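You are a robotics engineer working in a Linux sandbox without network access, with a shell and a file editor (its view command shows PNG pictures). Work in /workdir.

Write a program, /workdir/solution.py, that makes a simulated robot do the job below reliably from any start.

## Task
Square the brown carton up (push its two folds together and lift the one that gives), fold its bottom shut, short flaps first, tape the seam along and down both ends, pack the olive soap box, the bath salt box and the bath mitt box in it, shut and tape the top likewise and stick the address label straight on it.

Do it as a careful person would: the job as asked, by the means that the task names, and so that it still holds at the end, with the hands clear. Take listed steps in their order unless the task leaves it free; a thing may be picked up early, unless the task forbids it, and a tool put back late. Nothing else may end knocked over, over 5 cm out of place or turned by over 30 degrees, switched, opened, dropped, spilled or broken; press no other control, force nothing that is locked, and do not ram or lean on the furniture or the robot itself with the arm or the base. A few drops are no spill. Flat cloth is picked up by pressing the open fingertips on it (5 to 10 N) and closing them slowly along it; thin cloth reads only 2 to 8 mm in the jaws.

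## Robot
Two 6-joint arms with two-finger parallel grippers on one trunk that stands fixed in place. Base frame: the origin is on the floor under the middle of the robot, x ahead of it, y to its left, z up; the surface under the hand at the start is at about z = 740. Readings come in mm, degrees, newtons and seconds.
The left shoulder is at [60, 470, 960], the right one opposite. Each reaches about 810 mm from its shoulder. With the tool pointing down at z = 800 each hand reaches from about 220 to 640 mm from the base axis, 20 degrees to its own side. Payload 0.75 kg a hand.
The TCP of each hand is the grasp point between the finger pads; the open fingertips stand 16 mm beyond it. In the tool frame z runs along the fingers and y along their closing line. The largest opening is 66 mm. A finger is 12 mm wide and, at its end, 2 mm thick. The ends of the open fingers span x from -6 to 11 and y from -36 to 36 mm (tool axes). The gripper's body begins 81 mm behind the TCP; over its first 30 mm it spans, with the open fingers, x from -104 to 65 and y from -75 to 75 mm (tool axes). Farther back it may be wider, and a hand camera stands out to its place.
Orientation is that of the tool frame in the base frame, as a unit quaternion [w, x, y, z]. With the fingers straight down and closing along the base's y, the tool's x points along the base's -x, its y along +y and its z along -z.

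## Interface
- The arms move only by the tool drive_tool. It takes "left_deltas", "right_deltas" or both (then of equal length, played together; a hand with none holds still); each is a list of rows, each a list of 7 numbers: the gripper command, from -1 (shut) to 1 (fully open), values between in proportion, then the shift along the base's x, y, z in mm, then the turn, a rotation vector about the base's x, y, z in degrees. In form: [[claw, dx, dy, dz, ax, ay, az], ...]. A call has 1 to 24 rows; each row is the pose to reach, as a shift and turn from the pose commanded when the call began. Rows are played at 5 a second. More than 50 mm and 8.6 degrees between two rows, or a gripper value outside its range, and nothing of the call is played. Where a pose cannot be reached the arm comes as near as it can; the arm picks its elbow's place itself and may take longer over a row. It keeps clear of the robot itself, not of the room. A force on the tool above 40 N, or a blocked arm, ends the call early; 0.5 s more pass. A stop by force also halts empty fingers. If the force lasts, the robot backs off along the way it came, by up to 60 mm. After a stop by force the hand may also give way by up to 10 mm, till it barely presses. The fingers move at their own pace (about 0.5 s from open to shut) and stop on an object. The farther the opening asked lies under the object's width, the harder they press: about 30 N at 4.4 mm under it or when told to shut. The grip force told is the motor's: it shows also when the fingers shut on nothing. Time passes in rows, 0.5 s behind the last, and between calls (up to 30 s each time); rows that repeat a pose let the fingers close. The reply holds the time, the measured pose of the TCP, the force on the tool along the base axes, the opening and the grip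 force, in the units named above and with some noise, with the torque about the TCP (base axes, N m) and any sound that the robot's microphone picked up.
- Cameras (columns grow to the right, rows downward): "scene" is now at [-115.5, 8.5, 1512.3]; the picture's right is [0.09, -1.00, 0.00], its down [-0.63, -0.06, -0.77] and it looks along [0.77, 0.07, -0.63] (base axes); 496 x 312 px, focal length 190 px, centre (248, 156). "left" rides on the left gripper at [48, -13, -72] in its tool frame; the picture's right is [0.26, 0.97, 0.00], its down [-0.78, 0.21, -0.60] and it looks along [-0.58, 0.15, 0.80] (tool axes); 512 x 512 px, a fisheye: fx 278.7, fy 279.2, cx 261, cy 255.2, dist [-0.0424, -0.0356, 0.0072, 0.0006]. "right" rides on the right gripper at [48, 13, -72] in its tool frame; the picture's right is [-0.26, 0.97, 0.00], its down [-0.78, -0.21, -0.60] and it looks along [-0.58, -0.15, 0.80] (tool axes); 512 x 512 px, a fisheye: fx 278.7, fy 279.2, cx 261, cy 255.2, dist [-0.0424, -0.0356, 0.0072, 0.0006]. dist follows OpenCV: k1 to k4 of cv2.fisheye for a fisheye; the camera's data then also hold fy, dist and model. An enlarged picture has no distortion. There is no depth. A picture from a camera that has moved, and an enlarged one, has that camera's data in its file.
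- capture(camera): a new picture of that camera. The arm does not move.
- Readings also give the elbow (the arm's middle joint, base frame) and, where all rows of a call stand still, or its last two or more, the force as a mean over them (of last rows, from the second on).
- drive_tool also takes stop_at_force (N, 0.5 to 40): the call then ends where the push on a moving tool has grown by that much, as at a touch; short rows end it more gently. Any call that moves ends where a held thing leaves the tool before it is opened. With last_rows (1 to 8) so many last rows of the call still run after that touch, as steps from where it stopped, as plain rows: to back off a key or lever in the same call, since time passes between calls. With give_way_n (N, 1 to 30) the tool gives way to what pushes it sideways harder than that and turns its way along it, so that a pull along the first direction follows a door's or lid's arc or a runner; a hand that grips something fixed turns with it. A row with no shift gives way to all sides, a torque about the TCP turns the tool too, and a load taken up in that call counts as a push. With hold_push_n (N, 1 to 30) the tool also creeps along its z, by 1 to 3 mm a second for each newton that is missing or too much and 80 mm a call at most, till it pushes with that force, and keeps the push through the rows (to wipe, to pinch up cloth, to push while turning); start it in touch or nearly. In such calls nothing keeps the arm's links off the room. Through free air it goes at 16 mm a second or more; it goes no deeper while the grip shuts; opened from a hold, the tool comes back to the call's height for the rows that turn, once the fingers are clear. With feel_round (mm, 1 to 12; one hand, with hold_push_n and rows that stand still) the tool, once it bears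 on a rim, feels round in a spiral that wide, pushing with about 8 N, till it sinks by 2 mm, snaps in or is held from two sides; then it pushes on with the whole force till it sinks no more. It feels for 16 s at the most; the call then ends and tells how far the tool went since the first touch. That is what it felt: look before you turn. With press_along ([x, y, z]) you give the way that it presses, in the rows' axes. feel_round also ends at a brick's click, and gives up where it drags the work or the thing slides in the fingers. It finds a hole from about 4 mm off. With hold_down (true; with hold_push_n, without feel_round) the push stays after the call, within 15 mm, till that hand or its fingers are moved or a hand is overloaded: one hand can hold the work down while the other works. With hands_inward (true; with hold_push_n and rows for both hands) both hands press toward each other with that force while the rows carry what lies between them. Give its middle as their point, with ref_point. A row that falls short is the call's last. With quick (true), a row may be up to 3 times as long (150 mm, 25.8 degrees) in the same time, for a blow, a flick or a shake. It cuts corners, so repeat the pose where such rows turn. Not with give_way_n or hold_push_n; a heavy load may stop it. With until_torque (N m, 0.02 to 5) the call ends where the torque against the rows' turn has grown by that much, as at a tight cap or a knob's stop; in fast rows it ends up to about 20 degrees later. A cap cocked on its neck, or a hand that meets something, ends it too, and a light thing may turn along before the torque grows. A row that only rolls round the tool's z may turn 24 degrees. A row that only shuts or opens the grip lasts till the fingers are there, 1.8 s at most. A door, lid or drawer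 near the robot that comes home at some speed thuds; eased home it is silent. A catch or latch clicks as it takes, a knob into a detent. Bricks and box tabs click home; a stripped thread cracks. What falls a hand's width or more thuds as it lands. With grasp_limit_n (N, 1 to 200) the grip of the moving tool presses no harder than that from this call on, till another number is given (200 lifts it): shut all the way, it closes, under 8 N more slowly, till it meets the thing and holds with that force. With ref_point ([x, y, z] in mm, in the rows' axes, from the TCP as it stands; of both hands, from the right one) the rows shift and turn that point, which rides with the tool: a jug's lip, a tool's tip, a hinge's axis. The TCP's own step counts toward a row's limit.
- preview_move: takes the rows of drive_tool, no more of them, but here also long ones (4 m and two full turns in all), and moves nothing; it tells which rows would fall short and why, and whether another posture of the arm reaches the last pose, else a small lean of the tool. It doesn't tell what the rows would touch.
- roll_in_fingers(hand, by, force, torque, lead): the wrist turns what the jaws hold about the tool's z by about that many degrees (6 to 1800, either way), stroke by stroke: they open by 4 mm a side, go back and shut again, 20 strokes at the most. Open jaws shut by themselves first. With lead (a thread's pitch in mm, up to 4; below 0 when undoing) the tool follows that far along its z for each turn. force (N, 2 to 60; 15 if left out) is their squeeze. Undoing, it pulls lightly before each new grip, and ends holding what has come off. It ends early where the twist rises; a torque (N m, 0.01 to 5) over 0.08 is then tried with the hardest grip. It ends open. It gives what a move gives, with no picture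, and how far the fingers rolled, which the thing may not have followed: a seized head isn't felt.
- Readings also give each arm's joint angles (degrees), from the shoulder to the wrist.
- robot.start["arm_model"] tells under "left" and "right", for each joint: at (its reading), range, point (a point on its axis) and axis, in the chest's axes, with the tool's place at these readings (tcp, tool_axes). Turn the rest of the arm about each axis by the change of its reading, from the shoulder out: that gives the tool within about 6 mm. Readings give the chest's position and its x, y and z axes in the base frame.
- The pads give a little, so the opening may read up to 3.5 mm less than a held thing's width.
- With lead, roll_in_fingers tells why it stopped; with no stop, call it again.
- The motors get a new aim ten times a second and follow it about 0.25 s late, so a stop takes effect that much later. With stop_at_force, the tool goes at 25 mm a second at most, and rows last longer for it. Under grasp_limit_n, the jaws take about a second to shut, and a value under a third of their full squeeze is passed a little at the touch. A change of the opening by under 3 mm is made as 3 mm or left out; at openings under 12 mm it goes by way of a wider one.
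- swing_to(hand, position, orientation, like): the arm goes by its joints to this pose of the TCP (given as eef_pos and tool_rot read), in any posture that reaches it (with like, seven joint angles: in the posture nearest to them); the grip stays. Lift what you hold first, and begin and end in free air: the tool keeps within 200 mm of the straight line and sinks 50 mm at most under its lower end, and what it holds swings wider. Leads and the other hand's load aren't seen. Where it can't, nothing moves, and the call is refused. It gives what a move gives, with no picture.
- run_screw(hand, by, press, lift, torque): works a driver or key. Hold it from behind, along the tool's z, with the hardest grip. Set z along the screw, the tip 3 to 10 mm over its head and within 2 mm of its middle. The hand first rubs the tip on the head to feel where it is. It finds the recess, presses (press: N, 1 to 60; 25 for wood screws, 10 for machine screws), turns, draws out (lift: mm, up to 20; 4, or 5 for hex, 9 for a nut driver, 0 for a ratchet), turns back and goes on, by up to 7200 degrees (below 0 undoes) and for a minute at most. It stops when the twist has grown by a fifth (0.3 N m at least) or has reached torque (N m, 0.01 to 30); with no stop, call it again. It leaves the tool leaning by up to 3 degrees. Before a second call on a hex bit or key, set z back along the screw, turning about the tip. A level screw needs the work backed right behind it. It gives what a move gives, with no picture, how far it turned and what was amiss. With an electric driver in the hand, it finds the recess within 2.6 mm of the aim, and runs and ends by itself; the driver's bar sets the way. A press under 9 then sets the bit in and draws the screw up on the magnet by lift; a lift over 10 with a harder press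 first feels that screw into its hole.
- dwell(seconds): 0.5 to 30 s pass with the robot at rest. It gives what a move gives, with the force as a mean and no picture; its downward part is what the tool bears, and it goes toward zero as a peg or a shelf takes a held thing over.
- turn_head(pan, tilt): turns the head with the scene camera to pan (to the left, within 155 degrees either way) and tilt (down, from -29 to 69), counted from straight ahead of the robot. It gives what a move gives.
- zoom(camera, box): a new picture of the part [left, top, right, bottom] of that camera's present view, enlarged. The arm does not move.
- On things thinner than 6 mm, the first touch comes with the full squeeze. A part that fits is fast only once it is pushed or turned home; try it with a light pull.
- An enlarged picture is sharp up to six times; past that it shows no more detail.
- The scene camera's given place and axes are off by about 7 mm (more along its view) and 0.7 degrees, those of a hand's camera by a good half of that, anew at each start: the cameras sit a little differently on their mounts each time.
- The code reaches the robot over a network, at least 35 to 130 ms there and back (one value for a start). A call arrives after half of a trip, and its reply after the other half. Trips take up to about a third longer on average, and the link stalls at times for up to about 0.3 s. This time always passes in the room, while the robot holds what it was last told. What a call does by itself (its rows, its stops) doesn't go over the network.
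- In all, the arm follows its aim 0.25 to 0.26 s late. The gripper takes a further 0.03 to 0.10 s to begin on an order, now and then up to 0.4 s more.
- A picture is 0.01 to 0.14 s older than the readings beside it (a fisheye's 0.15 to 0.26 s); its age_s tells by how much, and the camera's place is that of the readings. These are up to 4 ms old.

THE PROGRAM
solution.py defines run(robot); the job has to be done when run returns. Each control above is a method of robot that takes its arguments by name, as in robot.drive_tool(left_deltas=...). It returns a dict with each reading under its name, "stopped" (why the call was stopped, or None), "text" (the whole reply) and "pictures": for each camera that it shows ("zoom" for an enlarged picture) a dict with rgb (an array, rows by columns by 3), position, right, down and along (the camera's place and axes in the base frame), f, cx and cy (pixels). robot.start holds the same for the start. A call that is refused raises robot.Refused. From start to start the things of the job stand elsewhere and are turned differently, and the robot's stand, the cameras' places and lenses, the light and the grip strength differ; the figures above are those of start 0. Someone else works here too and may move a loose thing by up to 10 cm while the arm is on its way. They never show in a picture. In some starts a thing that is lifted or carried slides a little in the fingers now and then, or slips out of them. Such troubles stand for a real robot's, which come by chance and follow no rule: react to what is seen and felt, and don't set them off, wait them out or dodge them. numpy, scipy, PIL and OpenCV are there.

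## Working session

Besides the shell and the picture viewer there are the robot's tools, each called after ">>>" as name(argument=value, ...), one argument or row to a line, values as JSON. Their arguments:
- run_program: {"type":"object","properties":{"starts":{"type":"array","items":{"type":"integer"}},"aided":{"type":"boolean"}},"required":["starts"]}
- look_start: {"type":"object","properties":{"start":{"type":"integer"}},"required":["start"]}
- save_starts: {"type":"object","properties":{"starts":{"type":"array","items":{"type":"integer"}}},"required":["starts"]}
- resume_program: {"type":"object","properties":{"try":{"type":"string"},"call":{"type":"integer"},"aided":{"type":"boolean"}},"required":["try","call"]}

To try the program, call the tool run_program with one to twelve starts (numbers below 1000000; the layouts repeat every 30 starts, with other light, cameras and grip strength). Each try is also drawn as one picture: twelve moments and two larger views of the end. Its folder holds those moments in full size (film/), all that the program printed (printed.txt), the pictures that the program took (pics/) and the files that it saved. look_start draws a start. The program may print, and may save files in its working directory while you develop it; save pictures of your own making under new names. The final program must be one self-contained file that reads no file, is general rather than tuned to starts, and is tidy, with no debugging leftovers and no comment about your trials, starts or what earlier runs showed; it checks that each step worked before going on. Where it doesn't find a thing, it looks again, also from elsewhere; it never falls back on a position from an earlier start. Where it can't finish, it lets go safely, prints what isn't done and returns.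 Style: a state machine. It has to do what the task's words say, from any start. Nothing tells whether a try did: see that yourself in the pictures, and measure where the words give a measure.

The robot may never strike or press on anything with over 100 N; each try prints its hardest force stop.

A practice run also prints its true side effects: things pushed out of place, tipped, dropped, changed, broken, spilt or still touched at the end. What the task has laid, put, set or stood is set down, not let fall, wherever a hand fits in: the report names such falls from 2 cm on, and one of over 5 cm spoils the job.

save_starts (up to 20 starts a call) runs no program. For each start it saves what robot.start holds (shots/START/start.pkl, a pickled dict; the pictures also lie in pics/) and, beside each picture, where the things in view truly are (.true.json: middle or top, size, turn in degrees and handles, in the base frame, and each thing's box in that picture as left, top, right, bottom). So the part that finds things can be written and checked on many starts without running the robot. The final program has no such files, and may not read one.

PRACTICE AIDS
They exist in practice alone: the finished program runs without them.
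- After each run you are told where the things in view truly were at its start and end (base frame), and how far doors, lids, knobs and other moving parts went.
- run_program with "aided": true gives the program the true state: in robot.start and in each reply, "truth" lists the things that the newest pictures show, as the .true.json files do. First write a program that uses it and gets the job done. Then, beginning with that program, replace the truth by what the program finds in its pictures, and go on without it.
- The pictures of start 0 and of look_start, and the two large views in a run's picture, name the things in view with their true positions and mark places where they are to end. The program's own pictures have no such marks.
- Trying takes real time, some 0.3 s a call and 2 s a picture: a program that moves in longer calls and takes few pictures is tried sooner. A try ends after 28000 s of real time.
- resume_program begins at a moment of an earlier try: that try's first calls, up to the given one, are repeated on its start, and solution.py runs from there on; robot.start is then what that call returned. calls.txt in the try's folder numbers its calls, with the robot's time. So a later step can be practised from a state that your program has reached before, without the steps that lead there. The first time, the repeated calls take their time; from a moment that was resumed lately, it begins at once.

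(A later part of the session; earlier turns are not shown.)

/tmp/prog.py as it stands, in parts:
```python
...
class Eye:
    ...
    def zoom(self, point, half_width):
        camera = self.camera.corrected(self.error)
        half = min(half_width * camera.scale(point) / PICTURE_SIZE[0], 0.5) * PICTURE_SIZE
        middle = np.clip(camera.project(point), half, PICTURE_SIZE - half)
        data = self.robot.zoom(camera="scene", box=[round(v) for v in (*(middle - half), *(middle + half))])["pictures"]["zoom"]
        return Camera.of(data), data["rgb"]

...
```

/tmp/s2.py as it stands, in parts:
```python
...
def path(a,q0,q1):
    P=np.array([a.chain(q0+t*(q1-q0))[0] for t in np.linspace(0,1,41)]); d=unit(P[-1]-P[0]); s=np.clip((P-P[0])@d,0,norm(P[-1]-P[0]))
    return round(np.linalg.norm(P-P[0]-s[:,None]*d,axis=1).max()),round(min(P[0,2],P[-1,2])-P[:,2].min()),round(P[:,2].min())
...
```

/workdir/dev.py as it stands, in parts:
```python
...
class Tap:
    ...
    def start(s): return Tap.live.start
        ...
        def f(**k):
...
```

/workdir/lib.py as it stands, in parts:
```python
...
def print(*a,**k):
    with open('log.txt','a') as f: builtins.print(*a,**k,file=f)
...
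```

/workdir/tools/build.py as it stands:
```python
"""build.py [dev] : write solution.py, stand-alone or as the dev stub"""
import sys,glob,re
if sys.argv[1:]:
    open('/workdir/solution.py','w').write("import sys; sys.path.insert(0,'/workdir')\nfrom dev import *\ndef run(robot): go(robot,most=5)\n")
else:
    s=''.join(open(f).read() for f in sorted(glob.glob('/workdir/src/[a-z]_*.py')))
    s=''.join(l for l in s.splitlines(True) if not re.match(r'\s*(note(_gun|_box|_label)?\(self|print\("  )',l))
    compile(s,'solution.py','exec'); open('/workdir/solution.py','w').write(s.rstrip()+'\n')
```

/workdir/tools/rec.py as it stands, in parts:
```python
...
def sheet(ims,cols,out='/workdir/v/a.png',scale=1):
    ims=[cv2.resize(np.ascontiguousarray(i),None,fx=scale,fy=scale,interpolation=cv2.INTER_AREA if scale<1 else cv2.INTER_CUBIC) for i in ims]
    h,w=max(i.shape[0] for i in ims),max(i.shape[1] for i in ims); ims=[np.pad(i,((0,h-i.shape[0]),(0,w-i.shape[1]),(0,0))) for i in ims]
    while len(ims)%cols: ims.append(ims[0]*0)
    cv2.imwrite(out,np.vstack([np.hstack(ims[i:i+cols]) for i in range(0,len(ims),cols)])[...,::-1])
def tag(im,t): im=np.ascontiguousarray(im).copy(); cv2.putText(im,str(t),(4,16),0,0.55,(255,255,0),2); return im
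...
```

```bash
cd /workdir; python3 tools/build.py dev; cat solution.py; cat dev.py; ls runs/101_start291168/film
```

```text
import sys; sys.path.insert(0,'/workdir')
from dev import *
def run(robot): go(robot,most=5)
"""dev harness: builds the program from src/, logs, saves the job at each state, resumes"""
import sys,os,glob,pickle,types,builtins,traceback,re,json
import numpy as np
np.set_printoptions(precision=1,suppress=True,linewidth=200)
def source(): return ''.join(open(f).read() for f in sorted(glob.glob('/workdir/src/[a-z]_*.py')))
if not os.path.exists('/tmp/prog.py') or open('/tmp/prog.py').read()!=source(): open('/tmp/prog.py','w').write(source())
M=types.ModuleType('prog'); sys.modules['prog']=M
exec(compile(source(),'/tmp/prog.py','exec'),M.__dict__)
from prog import *
def log(*a,**k):
    with open('log.txt','a') as f: builtins.print(*a,file=f,**k)
M.print=lambda *a:log(*(('!!',) if len(a)==1 and not a[0].startswith(' ') else ()),*a)
def ii(v): return '('+','.join(str(int(round(x))) for x in v)+')'
class Tap:
    live=None
    def __init__(s,robot): Tap.live=robot; s.n=0; s.truth={}; s.loud=False; s.rig=None; s.note(robot.start)
    @property
    def start(s): return Tap.live.start
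    @property
    def Refused(s): return Tap.live.Refused
    def note(s,r):
        for t in r.get('truth') or []: s.truth[t['name']]=dict(t,call=s.n)
    def __getattr__(s,name):
        if name.startswith('__'): raise AttributeError(name)
        def f(**k):
            r=getattr(Tap.live,name)(**k); s.n+=1; s.note(r); s.last={k:v for k,v in r.items() if k.endswith("force")}
            x=' | '.join(l[:200] for l in r['text'].split('\n') if l and not l.startswith(('stops so far','time_s','left_','right_','chest','head pan','left joints allow','right joints allow')))
            if name in('drive_tool','swing_to','dwell') and (s.loud or x):
                o=f'[{s.n}] {name[:5]}'
                for a in s.rig.arms:
                    if a.side+'_deltas' in k or k.get('hand')==a.side:
                        p=np.array(r[a.side+'_eef_pos']); o+=f" {a.side[0].upper()} p{ii(p)} e{np.round(p-a.aim.pos,1)} F{ii(r[a.side+'_force'])} w{r[a.side+'_width']:.1f}"
                log(o,x)
            return r
        return f
NAMES={FRONT:'front',RIGHT_WALL:'right',BACK:'back',LEFT_WALL:'left'}
def true_carton(tap,prior):
    T={k[13:]:t for k,t in tap.truth.items() if k.startswith('brown carton') and t['call']==tap.n}
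    c=replace(prior,flaps=dict(prior.flaps))
    for w in ('left wall','right wall'):
        if w in T: c.shear=T[w]['now']
    if 'back wall' in T: c.shear=180-T['back wall']['now']
    obs=[]
    for w,n in NAMES.items():
        k=n+' wall' if w else ''
        if k in T: obs.append((w,None,np.array(T[k]['centre'],float)))
        for e,m in ((BOTTOM,'bottom'),(TOP,'top')):
            t=T.get(f'{n} {m} flap')
            if t: c.flaps[w,e]=t['now']; obs.append((w,e,np.array(t['centre'],float)))
    def mk(x): return replace(c,origin=prior.origin+x[:3],axes=turn_by(x[3:])@prior.axes)
    def res(x):
        d=mk(x); o=[x*1e-3]
        for w,e,p in obs:
            if e is None: m,a,n=d.wall_frame(w); o.append(m+n*CARD/2-p)
            else: h,a,out,n=d.flap_frame((w,e)); o.append(h+out*FLAP/2+n*CARD/2-p)
        return np.concatenate(o)
    r=least_squares(res,np.zeros(6),loss='soft_l1',f_scale=1.5); d=mk(r.x); d.err=np.abs(r.fun).max(); d.seen=len(obs); return d
def show(c): return f"mid{ii(c.middle)} u{bearing(c.axes[:,0]):.0f} uz={np.degrees(np.arcsin(c.axes[2,0])):.0f} vz={np.degrees(np.arcsin(np.clip(c.axes[2,1],-1,1))):.0f} th={c.shear:.0f} B{ii([c.flaps[w,BOTTOM] for w in range(4)])} T{ii([c.flaps[w,TOP] for w in range(4)])}"
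REC=[]
def keep(**k):
    with open('rec.pkl','ab') as f: pickle.dump(k,f)
def cur(tap,name):
    t=tap.truth.get(name); return t if t and t['call']==tap.n else None
class Watch(Eye):
    """the real eye, compared with the truth where there is one"""
    def zoom(s,point,half):
        c,rgb=Eye.zoom(s,point,half); s.lastpic=dict(call=s.robot.n,camera=c,rgb=rgb,error=s.error,col=s.table_colour,front=s.front,truth=[t for t in s.robot.truth.values() if t['call']==s.robot.n]); return c,rgb
    def keep(s,kind,**k): keep(kind=kind,**s.lastpic,**k)
    def __getstate__(s): return {k:v for k,v in s.__dict__.items() if k!='lastpic'}
    def calibrate(s):
        r=Eye.calibrate(s); log('  calib',r,s.error,*[a.offset for a in s.rig.arms],[round(a.true_state(rd,a.offset)[0][2]+16*a.true_state(rd,a.offset)[1][2,2]-z,1) for a,rd,z in s.touches]); return r
    def versus(s,c,tag):
        t=true_carton(s.robot,c); f=cur(s.robot,'brown carton'); o=''
        if t.seen>2: o=f" ERR{ii(c.middle-t.middle)} yaw{wrap(bearing(c.axes[:,0])-bearing(t.axes[:,0])):.0f} th{c.shear-t.shear:.0f} {({k:round(c.flaps[k]-t.flaps[k]) for k in c.flaps if abs(c.flaps[k]-t.flaps[k])>6}) or ''}"
        elif f: o=f" err{ii(c.point(0,0,-CARD/2)-f['centre'])} yaw{wrap(bearing(c.axes[:,0])-f['yaw'],180):.0f} tilt{f['tilt']}"
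        log(f'  {tag}[{s.robot.n}]',show(c),o); return t
    def likeliest(s,guesses,*flaps):
        try: c=Eye.likeliest(s,guesses,*flaps)
        except Trouble: s.keep('carton',prior=guesses[0],flaps=flaps,found=None); raise
        s.versus(c,'wide'); s.keep('wide',found=c,guesses=guesses); return c
    def carton(s,prior,*flaps):
        try: c=Eye.carton(s,prior,*flaps)
        except Trouble: s.keep('carton',prior=prior,flaps=flaps,found=None); raise
        s.versus(c,'look'); s.keep('carton',prior=prior,flaps=flaps,found=c); return c
    def glimpse(s,prior,*flaps):
        c=Eye.glimpse(s,prior,*flaps); s.versus(c,'glim' if c is not prior else 'BLIND'); s.keep('glimpse',prior=prior,flaps=flaps,found=c); return c
    def nearest(s,prior,*flaps):
        r=Eye.nearest(s,prior,*flaps)
        if sys._getframe(1).f_code.co_name=='confirm_carton': s.versus(r[0],'conf'); s.keep('confirm',prior=prior,found=r[0])
        return r
    def is_taped(s,*a): r=Eye.is_taped(s,*a); s.keep('tape',args=a,found=r); return r
    def off(s,name,pos,yaw,found):
        t=cur(s.robot,name); s.keep(name,found=found)
        log(f'  {name[-8:]}[{s.robot.n}]',ii(pos[:2]),round(yaw),t and f"err{ii((pos-t['centre'])[:2])} {wrap(yaw-t['yaw'],180):.0f}"); return found
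    def gun(s): g=Eye.gun(s); return s.off('red tape gun',g.origin,bearing(g.axes[:,0]),g)
    def box(s,k): b=Eye.box(s,k); return s.off(k.name,b.top,b.yaw,b)
    def label(s,**k): l=Eye.label(s,**k); return s.off('address label',l.middle,bearing(l.along)-90,l)
    def stuck_label(s,p): l=Eye.stuck_label(s,p); return s.off('address label',l.middle,bearing(l.along)-90,l)
    def lane(s,p): l=Eye.lane(s,p); log('  lane',l.front,l.back,l.pin); return l
def note(job,tag):
    e=job.eye; e.zoom(job.carton.middle,300); t=true_carton(e.robot,job.carton); e.keep('note',tag=tag,state=job.state,prior=job.carton,true=t)
    if t.seen>2: log(f'  {tag}[{e.robot.n}]',show(t))
def note_gun(job):
    g,a,e=job.gun,job.right,job.eye; G=a.rot@g.hand_rot.T; o=a.pos-G@g.hand_pos
    e.zoom(o+G@vec(60,-20,0),250); t=cur(e.robot,'red tape gun'); e.keep('held gun',state=job.state,origin=o,axes=G,gun=replace(g),pos=a.pos,rot=a.rot,carton=job.carton)
    top,run,across=job.seam; d=o+G@ROLLER-top+103.5*run
    log(f"  roller[{e.robot.n}] u,w,z",ii([d@run,d@across,d[2]]),f'lean {np.degrees(np.arcsin(-G[:,0]@run)):.0f} rips {[*job.rig.heard.values()]}',t and f"true-believed in gun axes{ii(G.T@(vec(*t['centre'])-o))} tilt {t.get('tilt')} w{a.width:.1f}")
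def note_box(job,box):
    e=job.eye; e.zoom(job.carton.middle+40*EZ,200); t=cur(e.robot,box.name); top,run,across=job.seam; e.keep('packed',box=box,carton=job.carton)
    if t: d=vec(*t['centre'])-job.carton.middle; log(f'  box[{e.robot.n}] slot,w',ii([-d@run,d@across]),t['foot_top_z'],'yaw',round(wrap(t['yaw']-bearing(across),180)),'tilt',t['tilt'])
def note_label(job):
    a,e=job.right,job.eye; e.zoom(a.tip+30*a.rot[:,2] if a.pos[1]>-600 or a.pos[2]<1000 else job.carton.middle+50*EZ,180); t=cur(e.robot,'address label'); e.keep('held label',state=job.state,pos=a.pos,rot=a.rot,carton=job.carton)
    p=job.label_place()
    if t: log(f'  label[{e.robot.n}]',ii(t['centre']),'yaw',t['yaw'],'tilt',t['tilt'],t['foot_top_z'],'tip',ii(a.tip),'w',a.width,'place',ii(p.middle),round(bearing(p.along)-90))
M.note,M.note_gun,M.note_box,M.note_label=note,note_gun,note_box,note_label
EDGE={0:242,1:320,2:262,3:248,4:244,5:220,6:230,7:250,8:320,9:236,10:256,11:238,12:228,13:250,14:210,15:220,16:250,17:294,18:252,19:260,20:264,21:240,22:220,23:254,24:292,25:302,26:308,27:294,28:246,29:224}
def things(n): return {t['name']:t for t in json.load(open(f'/workdir/shots/{n}/all.json'))}
def layout(gun): return min(range(30),key=lambda n:norm(vec(*things(n)['red tape gun']['centre'])-gun))
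def go(robot,resume=None,until=None,loud=(),first=None,eye=Watch,most=3):
    """resume=(run prefix,call); stops before state until"""
    if resume:
        Tap.live=robot; job=pickle.load(open(f'/workdir/runs/{resume[0]}/state{resume[1]}.pkl','rb')); tap=job.rig.robot
        if first: job.state=first
    else:
        saves={}; tap=Tap(robot); job=Job(tap); job.eye=eye(job.rig); tap.rig=job.rig
    while True:
        pickle.dump(job,open(f'state{tap.n}.pkl','wb')); log(f'== {job.state} @{tap.n}')
        if job.state is None or job.state==until or (job.state=='recover' and sum(n for k,n in job.tries.items() if k[0]=='recover')>=most): break
        tap.loud=job.state in loud or loud=='all'
        try: job.step()
        except Exception as e:
            log('!!',repr(e),[f'{f.name}:{f.lineno}' for f in traceback.extract_tb(e.__traceback__)][2:]); break
    if job.state is None and job.end==TOP:
        try: far_wall(job)
        except Exception as e: log('  far wall',repr(e))
    return job
def far_wall(job):
    top,run,across=job.seam; a=job.right
    aim,=choose(a,([Aim(top-(SEAM/2+d)*run+h*EZ-s*across,tool(bearing(run)+az,tilt),OPEN)] for d,h,s in((70,50,0),(50,50,30),(40,60,50)) for az in(0,-30,-50) for tilt in(0,10,20)),easy=50)
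    job.hover(a,aim,60); job.rig.go(a,aim,pause=2); p=job.rig.robot.capture(camera='right')['pictures']['right']; keep(kind='far',call=job.rig.robot.n,rgb=p['rgb']); job.rig.shift(a,50*EZ); job.park(a)
def why(arm,aims,near=None,beside=None):
    lo,hi=M.JOINT_LOW,M.JOINT_HIGH; M.JOINT_LOW,M.JOINT_HIGH=lo-999,hi+999; last=arm.aim
    for a in aims:
        last=a.after(last); q=arm.solve(last.pos,last.rot,near); near=q if q is not None else near
        log('  ',arm.side[0],ii(last.pos),None if q is None else ii(q),f'gap {trunk_gap(last):.0f}',q is not None and f'{trunk_gap(arm.as_read(q)):.0f}',q is not None and beside and [(round(hand_gap(last,o)),round(hand_gap(arm.as_read(q),beside[0].as_read(beside[0].solve(o.pos,o.rot))))) for o in beside[1]])
    M.JOINT_LOW,M.JOINT_HIGH=lo,hi
M.why=why
def load(robot,run,call):
    Tap.live=robot; return pickle.load(open(f'/workdir/runs/{run}/state{call}.pkl','rb'))
def gun_truth(job,tag):
    g,a,e=job.gun,job.right,job.eye; o,G=g.pose(a.pos,a.rot); e.zoom(o+G@vec(60,-20,0),250); t=cur(e.robot,'red tape gun')
    e.keep('held gun',state=tag,origin=o,axes=G,gun=replace(g),pos=a.pos,rot=a.rot,carton=job.carton,width=a.width)
    log(f"  {tag}[{e.robot.n}] t-b{ii(G.T@(vec(*t['centre'])-o))} tilt {t['tilt']} vs {np.degrees(np.arccos(G[2,2])):.0f} foot {t['foot_top_z'][0]} w{a.width:.1f} F{e.robot.last.get('right_finger_force')}")
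def drop(job,mode):
    """practice only: open the jaws at a point of the carry"""
    rig,a,at=job.rig,job.right,job.roller_at
    if mode=='home': rig.go(a,job.gun_lifted(),step=20)
    if mode=='mid': rig.go(a,job.gun_lifted().toward(job.gun_ready(),0.5),step=20)
    if mode in('wall','over','near'): job.state='hold_flaps'; job.step()
    if mode=='wall': rig.go(a,at(-42,-55,3),step=12)
    if mode in('over','near'):
        rig.relax(job.left); rig.shift(job.left,20*EZ-50*job.left.aim.rot[:,2],step=10); job.park(job.left); rig.go(a,at(-30,85,0),at(SEAM-60,85,-20),step=12)
    if mode=='near': rig.go(a,at(SEAM+60,60,0),step=12)
    with suppress(Trouble): rig.grip(a,OPEN); rig.wait(1)
    with suppress(Trouble): rig.grip(a,SHUT)
    job.state='recover'
def after(job,until=None,loud=(),most=5):
    tap=job.rig.robot
    while True:
        pickle.dump(job,open(f'state{tap.n}.pkl','wb')); log(f'== {job.state} @{tap.n}')
        if job.state is None or job.state==until or (job.state=='recover' and sum(n for k,n in job.tries.items() if k[0]=='recover')>=most): break
        tap.loud=job.state in loud or loud=='all'
        try: job.step()
        except Exception as e:
            log('!!',repr(e),[f'{f.name}:{f.lineno}' for f in traceback.extract_tb(e.__traceback__)][2:]); break
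def fallen(job):
    e=job.eye; e.zoom(WORK_MIDDLE,760); t=cur(e.robot,'red tape gun'); e.keep('fallen wide',carton=job.carton,lane=job.lane); log('  fallen',t)
    if t: e.zoom(vec(*t['centre']),270); e.keep('fallen',carton=job.carton,lane=job.lane)
00_0s.png
01_36s.png
02_77s.png
03_112s.png
04_157s.png
05_225s.png
06_298s.png
07_411s.png
08_524s.png
09_534s.png
10_541s.png
11_548s.png
```

```bash
cd /workdir; cat > solution.py <<'E'
import json
def run(robot):
    print(robot.start["text"])
    for cam in ("scene","left","right"):
        r=robot.capture(camera=cam)
    r=robot.zoom(camera="scene",box=[190,60,350,220])
    for t in r["truth"]:
        if "carton" in t["name"] or "gun" in t["name"]: print({k:v for k,v in t.items() if k in("name","centre","yaw","tilt","now")})
E
cat tools/dry.py; cat tools/dryall.sh
```

```text
"""kinematic dry run of solution.py: dry.py [start]"""
import sys,os,pickle,runpy,glob,json; sys.path.insert(0,'/workdir')
import lib2,lib,numpy as np,builtins
os.makedirs('/tmp/dry',exist_ok=True); os.chdir('/tmp/dry'); open('log.txt','w').close()
st=pickle.load(open(f'/workdir/shots/{sys.argv[1] if len(sys.argv)>1 else 3}/start.pkl','rb'))
d=json.load(open(glob.glob(f'/workdir/shots/{sys.argv[1] if len(sys.argv)>1 else 3}/pics/*scene.true.json')[0])); st['truth']=d if isinstance(d,list) else d['things']
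class M:
    start=st
    class Refused(Exception): pass
    def __getattr__(s,n):
        def f(**k):
            if n=='drive_tool':
                for key in ('left_deltas','right_deltas'):
                    p=np.zeros(7)
                    for r in k.get(key,[]):
                        if np.linalg.norm(np.array(r[1:4])-p[1:4])>50 or np.linalg.norm(lib.rv(lib.rvm(r[4:])@lib.rvm(p[4:]).T))>(24 if k.get('quick') else 8.6): builtins.print('ROW TOO LONG',key,np.round(np.array(r)-p,1))
                        p=np.array(r)
            r=dict(st,text='',stopped=None,truth=[]); r['pictures']=dict(st['pictures'],zoom=st['pictures']['scene']); return r
        return f
lib2.Bot2.pos=lambda s,h:s.want[h][0] if h in s.want else np.array(s.last[h+'_eef_pos'])
lib2.Bot2.ori=lambda s,h:s.want[h][1] if h in s.want else lib.q2m(s.last[h+'_tool_rot'])
lib2.Bot2.save=lambda s:None
try: runpy.run_path('/workdir/solution.py')['run'](M())
finally:
    L=open('log.txt').read().split('\n')
    for i,l in enumerate(L):
        if '!' in l or 'DRY' in l: builtins.print(l,'<-',L[min(i+1,len(L)-1)][:70])
    builtins.print('dry done',len(L))
#!/bin/bash
cd /workdir; OMP_NUM_THREADS=1 python3 tools/dry2.py $(seq 0 14) > /tmp/d1 & OMP_NUM_THREADS=1 python3 tools/dry2.py $(seq 15 29) > /tmp/d2; wait; cat /tmp/d1 /tmp/d2 | sed 's/== None @[0-9]*//' | cut -c1-400
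```

>>> resume_program(
  try="101_start291168",
  call=285,
  aided=true,
)

```text
start 291168: the program ran to its end; ended at 506 s after 4 calls; force stops 0; side effects: parcel gun is still touched; parcel is still touched; picture: runs/102_start291168/film.png
truly, at the start (base frame, mm): brown carton middle [450.0, 112.0, 742.0], turned -83.0 degrees; olive soap box middle [532.0, 284.0, 776.0], turned 5.0 degrees; brown carton inside top [409.0, 107.0, 813.0], turned -83.0 degrees; bath salt box middle [566.0, 365.0, 781.0], turned 5.0 degrees; bath mitt box middle [525.0, 440.0, 779.0], turned 5.0 degrees; address label middle [424.0, -397.0, 815.0], turned -62.0 degrees; brown carton back bottom flap middle [385.0, -37.0, 751.0], turned to 0.0 degrees (shut 90.0, open 0.0); brown carton back wall middle [468.0, -27.0, 751.0], turned to 178.0 degrees (shut 90.0, open 0.0); brown carton front bottom flap middle [367.0, 101.0, 742.0], turned to 0.0 degrees (shut 90.0, open 0.0); brown carton left bottom flap middle [367.0, 132.0, 748.0], turned to 0.0 degrees (shut 90.0, open 0.0); red tape gun middle [464.0, -197.0, 769.0], turned -2.0 degrees; gift board middle [546.0, 363.0, 744.0], turned 5.0 degrees; brown carton back top flap middle [551.0, -16.0, 751.0], turned to 0.0 degrees (shut 90.0, open 0.0); brown carton left wall middle [446.0, 142.0, 748.0], turned to 2.0 degrees (shut 90.0, open 0.0); brown carton left top flap middle [526.0, 152.0, 748.0], turned to 0.0 degrees (shut 90.0, open 0.0); brown carton front top flap middle [533.0, 122.0, 742.0], turned to 0.0 degrees (shut 90.0, open 0.0)
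truly, at the end (base frame, mm): brown carton middle [324.0, -70.0, 859.0], turned -25.0 degrees; olive soap box middle [532.0, 284.0, 776.0], turned 5.0 degrees; brown carton inside top [354.0, -6.0, 903.0], turned -25.0 degrees; bath salt box middle [566.0, 365.0, 781.0], turned 5.0 degrees; bath mitt box middle [525.0, 440.0, 779.0], turned 5.0 degrees; address label middle [424.0, -397.0, 815.0], turned -62.0 degrees; red tape gun middle [511.0, -178.0, 825.0], turned -10.0 degrees; brown carton back bottom flap middle [372.0, 26.0, 910.0], turned to 90.3 degrees (shut 90.0, open 0.0); brown carton back wall middle [387.0, 59.0, 862.0], turned to 91.1 degrees (shut 90.0, open 0.0); brown carton right wall middle [448.0, -48.0, 861.0], turned to 88.9 degrees (shut 90.0, open 0.0); brown carton right top flap middle [448.0, -47.0, 781.0], turned to -0.0 degrees (shut 90.0, open 0.0); brown carton right bottom flap middle [415.0, -34.0, 905.0], turned to 90.0 degrees (shut 90.0, open 0.0); brown carton left bottom flap middle [295.0, 22.0, 905.0], turned to 90.0 degrees (shut 90.0, open 0.0); brown carton front bottom flap middle [339.0, -38.0, 908.0], turned to 90.2 degrees (shut 90.0, open 0.0); brown carton front top flap middle [325.0, -67.0, 775.0], turned to 0.5 degrees (shut 90.0, open 0.0); brown carton left wall middle [264.0, 38.0, 861.0], turned to 88.9 degrees (shut 90.0, open 0.0)
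truly, parts that move: brown carton back bottom flap turns from 90 (shut) to 0 (open) degrees: 0 at the start, -81.4 to 90.4 on the way, 90.3 at the end; brown carton back wall turns from 90 (shut) to 0 (open) degrees: 178 at the start, 45 to 178 on the way, 91.1 at the end; brown carton front bottom flap turns from 90 (shut) to 0 (open) degrees: 0 at the start, -1 to 90.9 on the way, 90.2 at the end; brown carton left bottom flap turns from 90 (shut) to 0 (open) degrees: 0 at the start, 0 to 121.9 on the way, 90 at the end; brown carton back top flap turns from 90 (shut) to 0 (open) degrees: 0 at the start, -1.5 to 3.1 on the way, 0.3 at the end; brown carton left wall turns from 90 (shut) to 0 (open) degrees: 2 at the start, 2 to 135 on the way, 88.9 at the end; brown carton left top flap turns from 90 (shut) to 0 (open) degrees: 0 at the start, 0 to 0 on the way, 0 at the end; brown carton front top flap turns from 90 (shut) to 0 (open) degrees: 0 at the start, -2.2 to 3.5 on the way, 0.5 at the end
time_s: 505.3
left_eef_pos: [412.6, 95.1, 999.8]
left_tool_rot: [-0.446, -0.445, 0.72, -0.29]
left_force: [3.5, -1.6, -3.7]
left_torque: [-0.03, -0.02, 0.13]
left_width: 66.1
left_finger_force: 0.1
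left_joint angles: [26.3, 29.2, 0.0, 81.7, 66.2, 80.2, 70.1]
left_elbow: [238.0, 382.0, 1193.0]
right_eef_pos: [448.2, -181.8, 830.4]
right_tool_rot: [-0.076, 0.951, -0.17, 0.246]
right_force: [9.4, 5.2, 33.4]
right_torque: [2.74, 1.81, -0.34]
right_width: 22.0
right_finger_force: 20.2
right_joint angles: [43.6, 24.8, 0.0, 108.0, -38.9, 28.1, -84.5]
right_elbow: [190.1, -346.1, 1206.9]
right joints allow a turn about the tool's z of: [270.0, -80.0]
chest position: [-0.4, 0.0, 960.1]
chest axes: [[1.0, 0.0, 0.0004], [0.0, 1.0, -0.0001], [-0.0004, 0.0001, 1.0]]
head pan, tilt: [0.0, 50.1]
{'name': 'brown carton', 'centre': [324.0, -70.0, 859.0], 'yaw': -25.0, 'tilt': 89}
{'name': 'brown carton inside', 'yaw': -25.0}
{'name': 'red tape gun', 'centre': [511.0, -178.0, 825.0], 'yaw': -10.0, 'tilt': 24}
{'name': 'brown carton back bottom flap', 'centre': [372.0, 26.0, 910.0], 'now': 90.3}
{'name': 'brown carton back wall', 'centre': [387.0, 59.0, 862.0], 'now': 91.1}
{'name': 'brown carton right wall', 'centre': [448.0, -48.0, 861.0], 'now': 88.9}
{'name': 'brown carton right top flap', 'centre': [448.0, -47.0, 781.0], 'now': -0.0}
{'name': 'brown carton right bottom flap', 'centre': [415.0, -34.0, 905.0], 'now': 90.0}
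{'name': 'brown carton left bottom flap', 'centre': [295.0, 22.0, 905.0], 'now': 90.0}
{'name': 'brown carton front bottom flap', 'centre': [339.0, -38.0, 908.0], 'now': 90.2}
{'name': 'brown carton front top flap', 'centre': [325.0, -67.0, 775.0], 'now': 0.5}
{'name': 'brown carton left wall', 'centre': [264.0, 38.0, 861.0], 'now': 88.9}
```

```bash
cd /workdir; cp v/solution_101.py solution.py; md5sum solution.py; ls runs/102_start291168/pics | tail; python3 - <<'E'
import sys,glob; sys.path.insert(0,'tools')
from rec import *
fs=sorted(glob.glob('/workdir/runs/102_start291168/pics/*.png'))[-4:]
print(fs)
sheet([tag(cv2.imread(f)[...,::-1],f.split('/')[-1]) for f in fs],2,scale=1.2)
E
```

```text
05bc4b8a26744a1cdb8bf87f323d8583  solution.py
329_scene.json
329_scene.png
330_left.json
330_left.png
331_right.json
331_right.png
332_zoom.json
332_zoom.png
['/workdir/runs/102_start291168/pics/329_scene.png', '/workdir/runs/102_start291168/pics/330_left.png', '/workdir/runs/102_start291168/pics/331_right.png', '/workdir/runs/102_start291168/pics/332_zoom.png']
```

View /workdir/v/a.png

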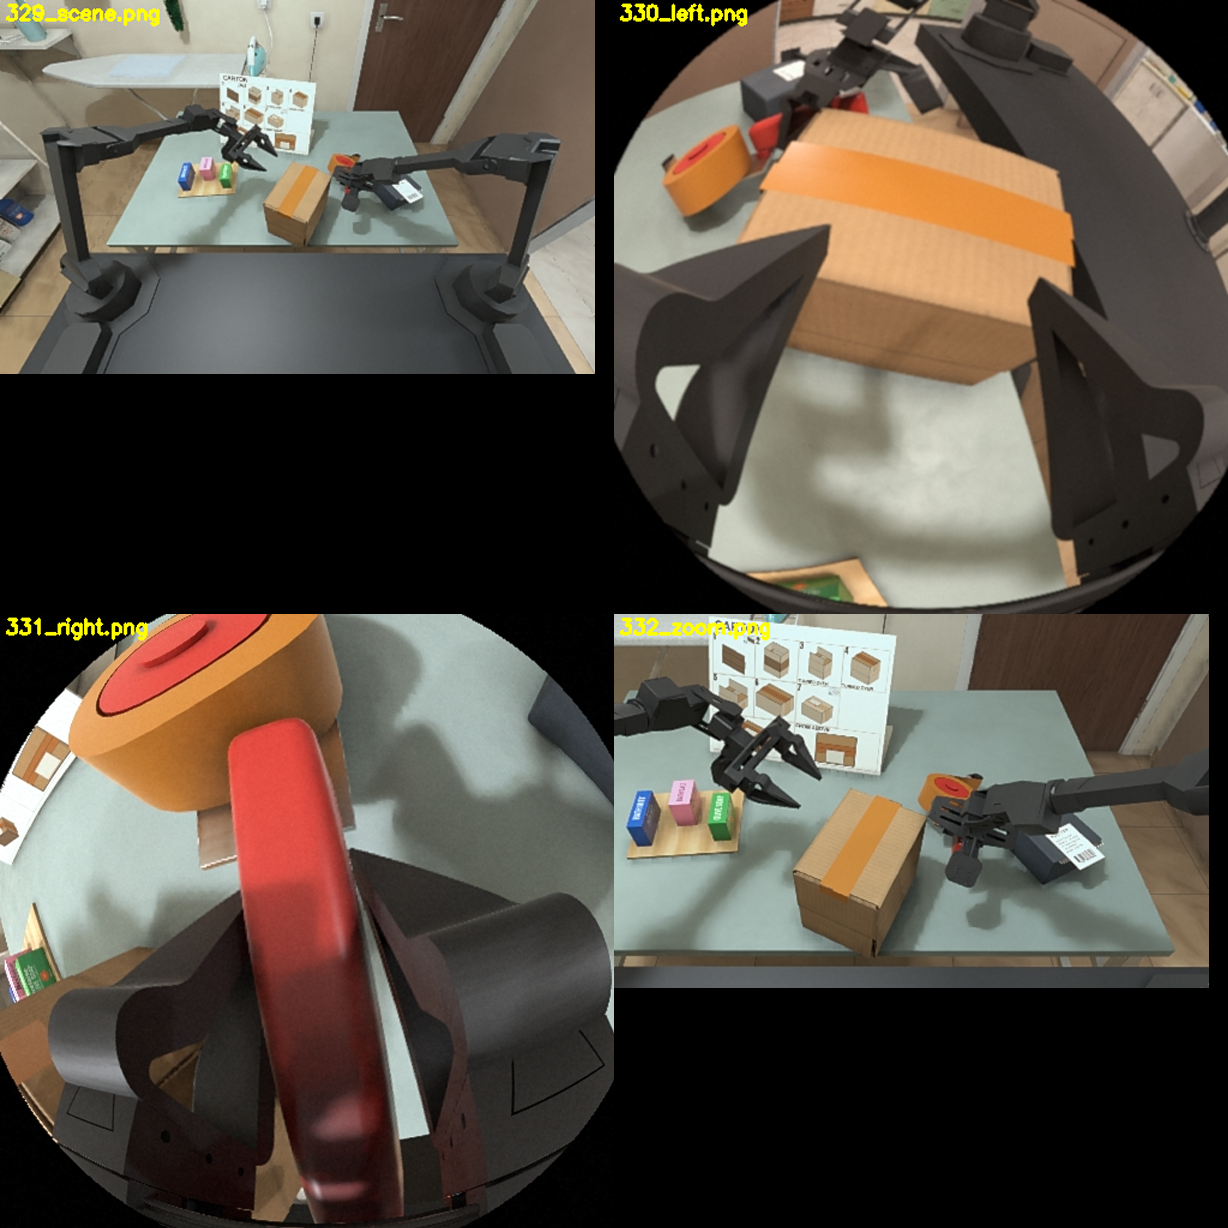

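```bash
cd /workdir; python3 - <<'E'
import sys,glob; sys.path.insert(0,'tools')
from rec import *
ims=[]
for s in (640485, 293515, 402950, 808482, 295804, 289425, 313382, 173248, 769517, 347042, 785010):
    f=sorted(glob.glob(f'/workdir/runs/101_start{s}/pics/*_zoom.png'),key=lambda p:int(p.split('/')[-1].split('_')[0]))[-1]
    ims.append(tag(cv2.imread(f)[...,::-1],s))
sheet(ims,3,scale=0.9)
E
cat tools/dry2.py
```

```text
"""kinematic dry run of the src/ program over starts: dry2.py start.. (U=state to stop at, V=1 to print the log)"""
import sys,os,pickle,glob,json; sys.path.insert(0,'/workdir')
import tempfile; os.chdir(tempfile.mkdtemp())
from dev import *
import dev
class Fake:
    class Refused(Exception): pass
    def __init__(s,st): s.start=st; s.rig=None
    def __getattr__(s,n):
        def f(**k):
            for key in ('left_deltas','right_deltas'):
                p=np.zeros(7)
                for r in k.get(key,[]):
                    if norm(np.array(r[1:4])-p[1:4])>50 or norm(turn_between(turn_by(p[4:]),turn_by(r[4:])))>8.6: log('!! ROW TOO LONG',key,np.round(np.array(r)-p,1))
                    p=np.array(r)
            r=dict(s.start,text='rip',stopped=None,truth=[]); r['pictures']=dict(s.start['pictures'],zoom=s.start['pictures']['scene']); return r
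        return f
orig=Arm.read; cur=[]
def read(a,reply):
    if a.aim is None: return orig(a,reply)
    a.pos,a.rot,a.joints=a.aim.pos,a.aim.rot,a.planned; a.width=(a.aim.grip+1)*33 if a.aim.grip>-1 else (20 if a.side=='right' and a.pos[1]<-150 and a.pos[2]<800 else 3.0)
    if cur and 'box' in cur[0].state and a.aim.grip==-1: a.width=(cur[0].boxes_left or BOXES)[0].size[1]-1
    a.reading=(*a.as_sent(a.planned),a.planned-a.offset)
    a.worst=min(getattr(a,'worst',99),np.minimum(a.planned-JOINT_LOW,JOINT_HIGH-a.planned).min())
Arm.read=read
def td(j,arm,point,rot,table=0): j.rig.go(arm,tip_at(point,rot)); return point[2]
Job.touch_down=td
class DryEye(Eye):
    def carton(s,prior,*f): return replace(prior,shear=90) if prior.shear>80 else prior
    def face(s,p): pass
    def nearest(s,prior,*f): return prior,999
    def glimpse(s,prior,*f): return prior
    def is_taped(s,*a): return True
    def has_moved(s,g): return False
    def still_shows(s,*a): return False
    def stuck_label(s,p): return p
    def held_gun(s,g,a): return g.slipped(float(os.environ.get('PIV',0))-g.pivot)
    def is_raised(s,c,f): return c.flaps[f]<-20
    def sight_hand(s,a): pass
    def calibrate(s):
        if not s.error.any():
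            s.error+=1; r=np.random.default_rng(st_no+1000*int(os.environ.get('SEED',0)))
            for a in s.rig.arms: a.offset=r.normal(size=6)*OFFSET_SPREAD*float(os.environ.get('OFF',0))
        return [20,20]
    def flat_carton(s):
        T=s.robot.truth; yaw=T['brown carton inside']['yaw']; c=vec(*T['brown carton back wall']['centre'])-140*heading(yaw); return Carton(vec(*c[:2],TABLE+CARD),turn(EZ,yaw))
    def gun(s): t=s.robot.truth['red tape gun']; return Gun(vec(*t['centre']),turn(EZ,t['yaw']))
    def box(s,kind): t=s.robot.truth[kind.name]; return Box(kind,vec(*t['centre'][:2],t['foot_top_z'][1]),t['yaw'])
    def label(s,**k): t=s.robot.truth['address label']; return Label(vec(*t['centre']),heading(t['yaw']+90))
    def lane(s,p): return Lane(EDGE[st_no],{5:545,11:595}.get(st_no,EDGE[st_no]+425),p,s.gun(),[s.box(k) for k in BOXES])
Tap.last=None
M.note=M.note_box=M.note_label=M.note_gun=lambda *a:None
def grid(x,y,z): return np.array([(a,b,c) for a in x for b in y for c in z],float)
L=np.linspace
from functools import lru_cache
from scipy.spatial.distance import cdist
def hand_points(arm,aim): return aim.pos+hand_local((aim.grip+1)*16.5 if aim.grip>-1 else 0,arm.sign)@aim.rot.T
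@lru_cache(None)
def hand_local(h,sg):
    P=[grid((-6-t*20,6+t*24),(-h-2-t*32,-h,h,h+2+t*32),(-97*t,)) for t in L(0,1,7)]
    P+=[grid(L(-28,28,5),L(-66,66,13),(-97,-116,-135)),grid(L(-104,-55,3),(-22,0,22),(-97,-145)),grid((38,65),(0,26*sg),(-80,-105)),grid((-35,0,35),(-35,0,35),(-160,-190,-216))]
    return np.vstack(P)+(0,0,TIP)
GUNP=np.vstack([[ROLL+52.5*heading(a)+z*EZ for a in range(0,360,20) for z in(-26,26)],grid(L(-153,-35,5),(-29,-7),(-15,15)),grid((125,150),(-63,-25),(-29,26))])
def boxdist(P,c,size,yaw):
    q=np.abs((P-c)@turn(EZ,yaw))-np.asarray(size)/2; return np.min(np.linalg.norm(np.maximum(q,0),axis=1)+np.minimum(q.max(1),0))
def obstacles(j):
    T=j.rig.robot.truth; o={}
    for k in BOXES:
        if k in j.boxes_left: t=T[k.name]; o[k.name[-8:-4]]=lambda P,t=t:boxdist(P,vec(*t['centre']),t['size'],t['yaw'])
    g=T['red tape gun']; G=turn(EZ,g['yaw']); gc=vec(*g['centre'])
    def gun(P):
        Q=(P-gc)@G; r=np.maximum(np.hypot(*(Q-ROLL)[:,:2].T)-52.5,np.abs(Q[:,2])-29).min()
        return min(r,boxdist(Q,vec(-94,-18,0),(118,22,30),0),boxdist(Q,vec(120,-35,0),(60,56,58),0))
    o['gun']=gun; l=T['address label']; o['feed']=lambda P:boxdist(P,vec(*l['centre'][:2],777)+38*heading(l['yaw']+90),(120,118,75),l['yaw'])
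    f=[t for k,t in T.items() if t.get('size',[0])[0]==420]; f=f[0] if f else dict(centre=(j.lane.back+96 if j.lane else 800,0,0),yaw=-90,size=(900,))
    def leaf(P):
        Q=(P-vec(*f['centre'][:2],740))@turn(EZ,f['yaw']+90); return np.maximum.reduce([(-96+Q[:,2]*0.364-Q[:,0])*0.94,np.abs(Q[:,1])-f['size'][0]/2,Q[:,2]-265]).min()
    o['leaf']=leaf; return o
def check(tag,P,skip=()):
    for k,f in obstacles(cur[0]).items():
        if k not in skip:
            key=tag+'>'+k; d=f(P); low[key]=min(low.get(key,999),d)
            if d<6 and os.environ.get('V'): log('   near',key,round(d),'tip',ii(P[:4].mean(0)),'pt',ii(min(P,key=lambda p:f(p[None]))))
def carton_points(c):
    P=[]
    for w in range(4):
        m,a,n=c.wall_frame(w); P+=[m+a*i+c.axes[:,1]*k+n*CARD for i in L(-.5,.5,9) for k in L(-48,48,4)]
        for e in (BOTTOM,TOP):
            h,a,o,n=c.flap_frame((w,e)); P+=[h+a*i+o*k+n*CARD for i in L(-.5,.5,9) for k in (35,70)]
    return np.array(P)
adv=Arm.advance; low={}
def advance(a,aim,q=None):
    r=adv(a,aim,q); k=a.side[0]; low[k]=min(low.get(k,999),a.planned[2]); low['gap']=min(low.get('gap',999),trunk_gap(aim))
    if cur:
        j=cur[0]; held=k=='r' and j.gun is not None and ('tape' in j.state or 'gun' in j.state)
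        P=hand_points(a,aim); check(k,P,['gun']*held+['feed']*(j.state=='take_label')+([(j.boxes_left or BOXES)[0].name[-8:-4]] if 'box' in j.state else []))
        low[k+'>table']=min(low.get(k+'>table',999),P[28+28:,2].min()-740)
        o=j.left if k=='r' else j.right
        if norm(o.aim.pos-aim.pos)<300: low['hands']=min(low.get('hands',999),cdist(P,hand_points(o,o.aim)).min())
        if held and j.gun.hand_pos is not None and aim.grip==-1:
            G=aim.rot@j.gun.hand_rot.T; Q=aim.pos+(GUNP-j.gun.hand_pos)@G.T; check('G',Q,['gun'])
            if 'gun' in j.state: low['G>carton']=min(low.get('G>carton',999),cdist(Q,j.cp).min())
        if j.state in('fold_short_flaps','hand_over') and k=='r':
            for fl in j.long_flaps:
                h,al,o,n=j.carton.with_flaps({fl:min(j.carton.flaps[fl],0)}).flap_frame(fl); Q=np.abs((P-h-35*o-CARD/2*n)@np.array([unit(al),o,n]).T)-(100,35,CARD/2)
                low[k+'>long']=min(low.get(k+'>long',999),np.min(np.linalg.norm(np.maximum(Q,0),axis=1)+np.minimum(Q.max(1),0)))
        if 'gun' in j.state and k=='r': low['r>carton']=min(low.get('r>carton',999),cdist(P,j.cp).min())
    return r
Arm.advance=advance
swg=Rig.swing
def swing(rig,arm,aim,flex_sign=1):
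    q0=arm.planned; swg(rig,arm,aim,flex_sign); q1=arm.planned; j=cur[0]
    if j.carton is None: return
    C=carton_points(j.carton); ds=[]
    for t in L(0,1,25):
        p,r,ax,pts=arm.chain(q0+t*(q1-q0)); P=hand_points(arm,Aim(p,r,arm.aim.grip))
        F=np.array([pts[2]+k*(pts[3]-pts[2]) for k in L(0,1,10)])
        ds.append(min(cdist(P,C).min(),cdist(F,C).min()-40))
        if 0<t<1: check('S'+arm.side[0],P)
    k='S'+arm.side[0]+('p' if norm(arm.aim.pos-PARKED[arm.side])<30 else 'h')+'>C'
    if min(ds)<min(30,ds[0]-2,ds[-1]-2): low[k+f'({min(ds):.0f}@{np.argmin(ds)})']=0
Rig.swing=swing
stp=Job.step
def step(j):
    cur[:]=[j]; low.clear(); name=j.state; j.cp=carton_points(j.carton) if j.carton else None; stp(j)
    if name not in('survey','calibrate'): check('C',carton_points(j.carton))
    if name=='square': check('C',carton_points(replace(j.carton,shear=135)))
    bad=[f'{k}{v:.0f}' for k,v in low.items() if v<((-8 if 'last_end' in name else 3) if k=='gap' else 7 if len(k)>1 else 55 if k=='r' and ('gun' in name or 'tape' in name) else 48)]
    if bad: log('!!',name,*bad)
Job.step=step
ch=M.choose
def choose(arm,routes,**k):
    routes=list(routes)
    try: return ch(arm,routes,**k)
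    except Trouble:
        log('offset',arm.offset)
        for r in routes[:int(os.environ.get('NR',8))]:
            why(arm,r[:1]+r[1:][-int(os.environ.get("NL",2)):])
        raise
M.choose=choose
for st_no in map(int,sys.argv[1:]):
    open('log.txt','w').close()
    st=pickle.load(open(f'/workdir/shots/{st_no}/start.pkl','rb')); st['truth']=json.load(open(f'/workdir/shots/{st_no}/all.json'))
    job=go(Fake(st),eye=DryEye,until=os.environ.get('U'),most=0)
    Z=open('log.txt').read().strip().split('\n')
    if os.environ.get('V'): print('\n'.join(Z))
    else: print(st_no,[l for l in Z if l.startswith('==')][-1],*[l[2:200]+';' for l in Z if l.startswith(('!!',os.environ.get('P','!!')))][:12])
```

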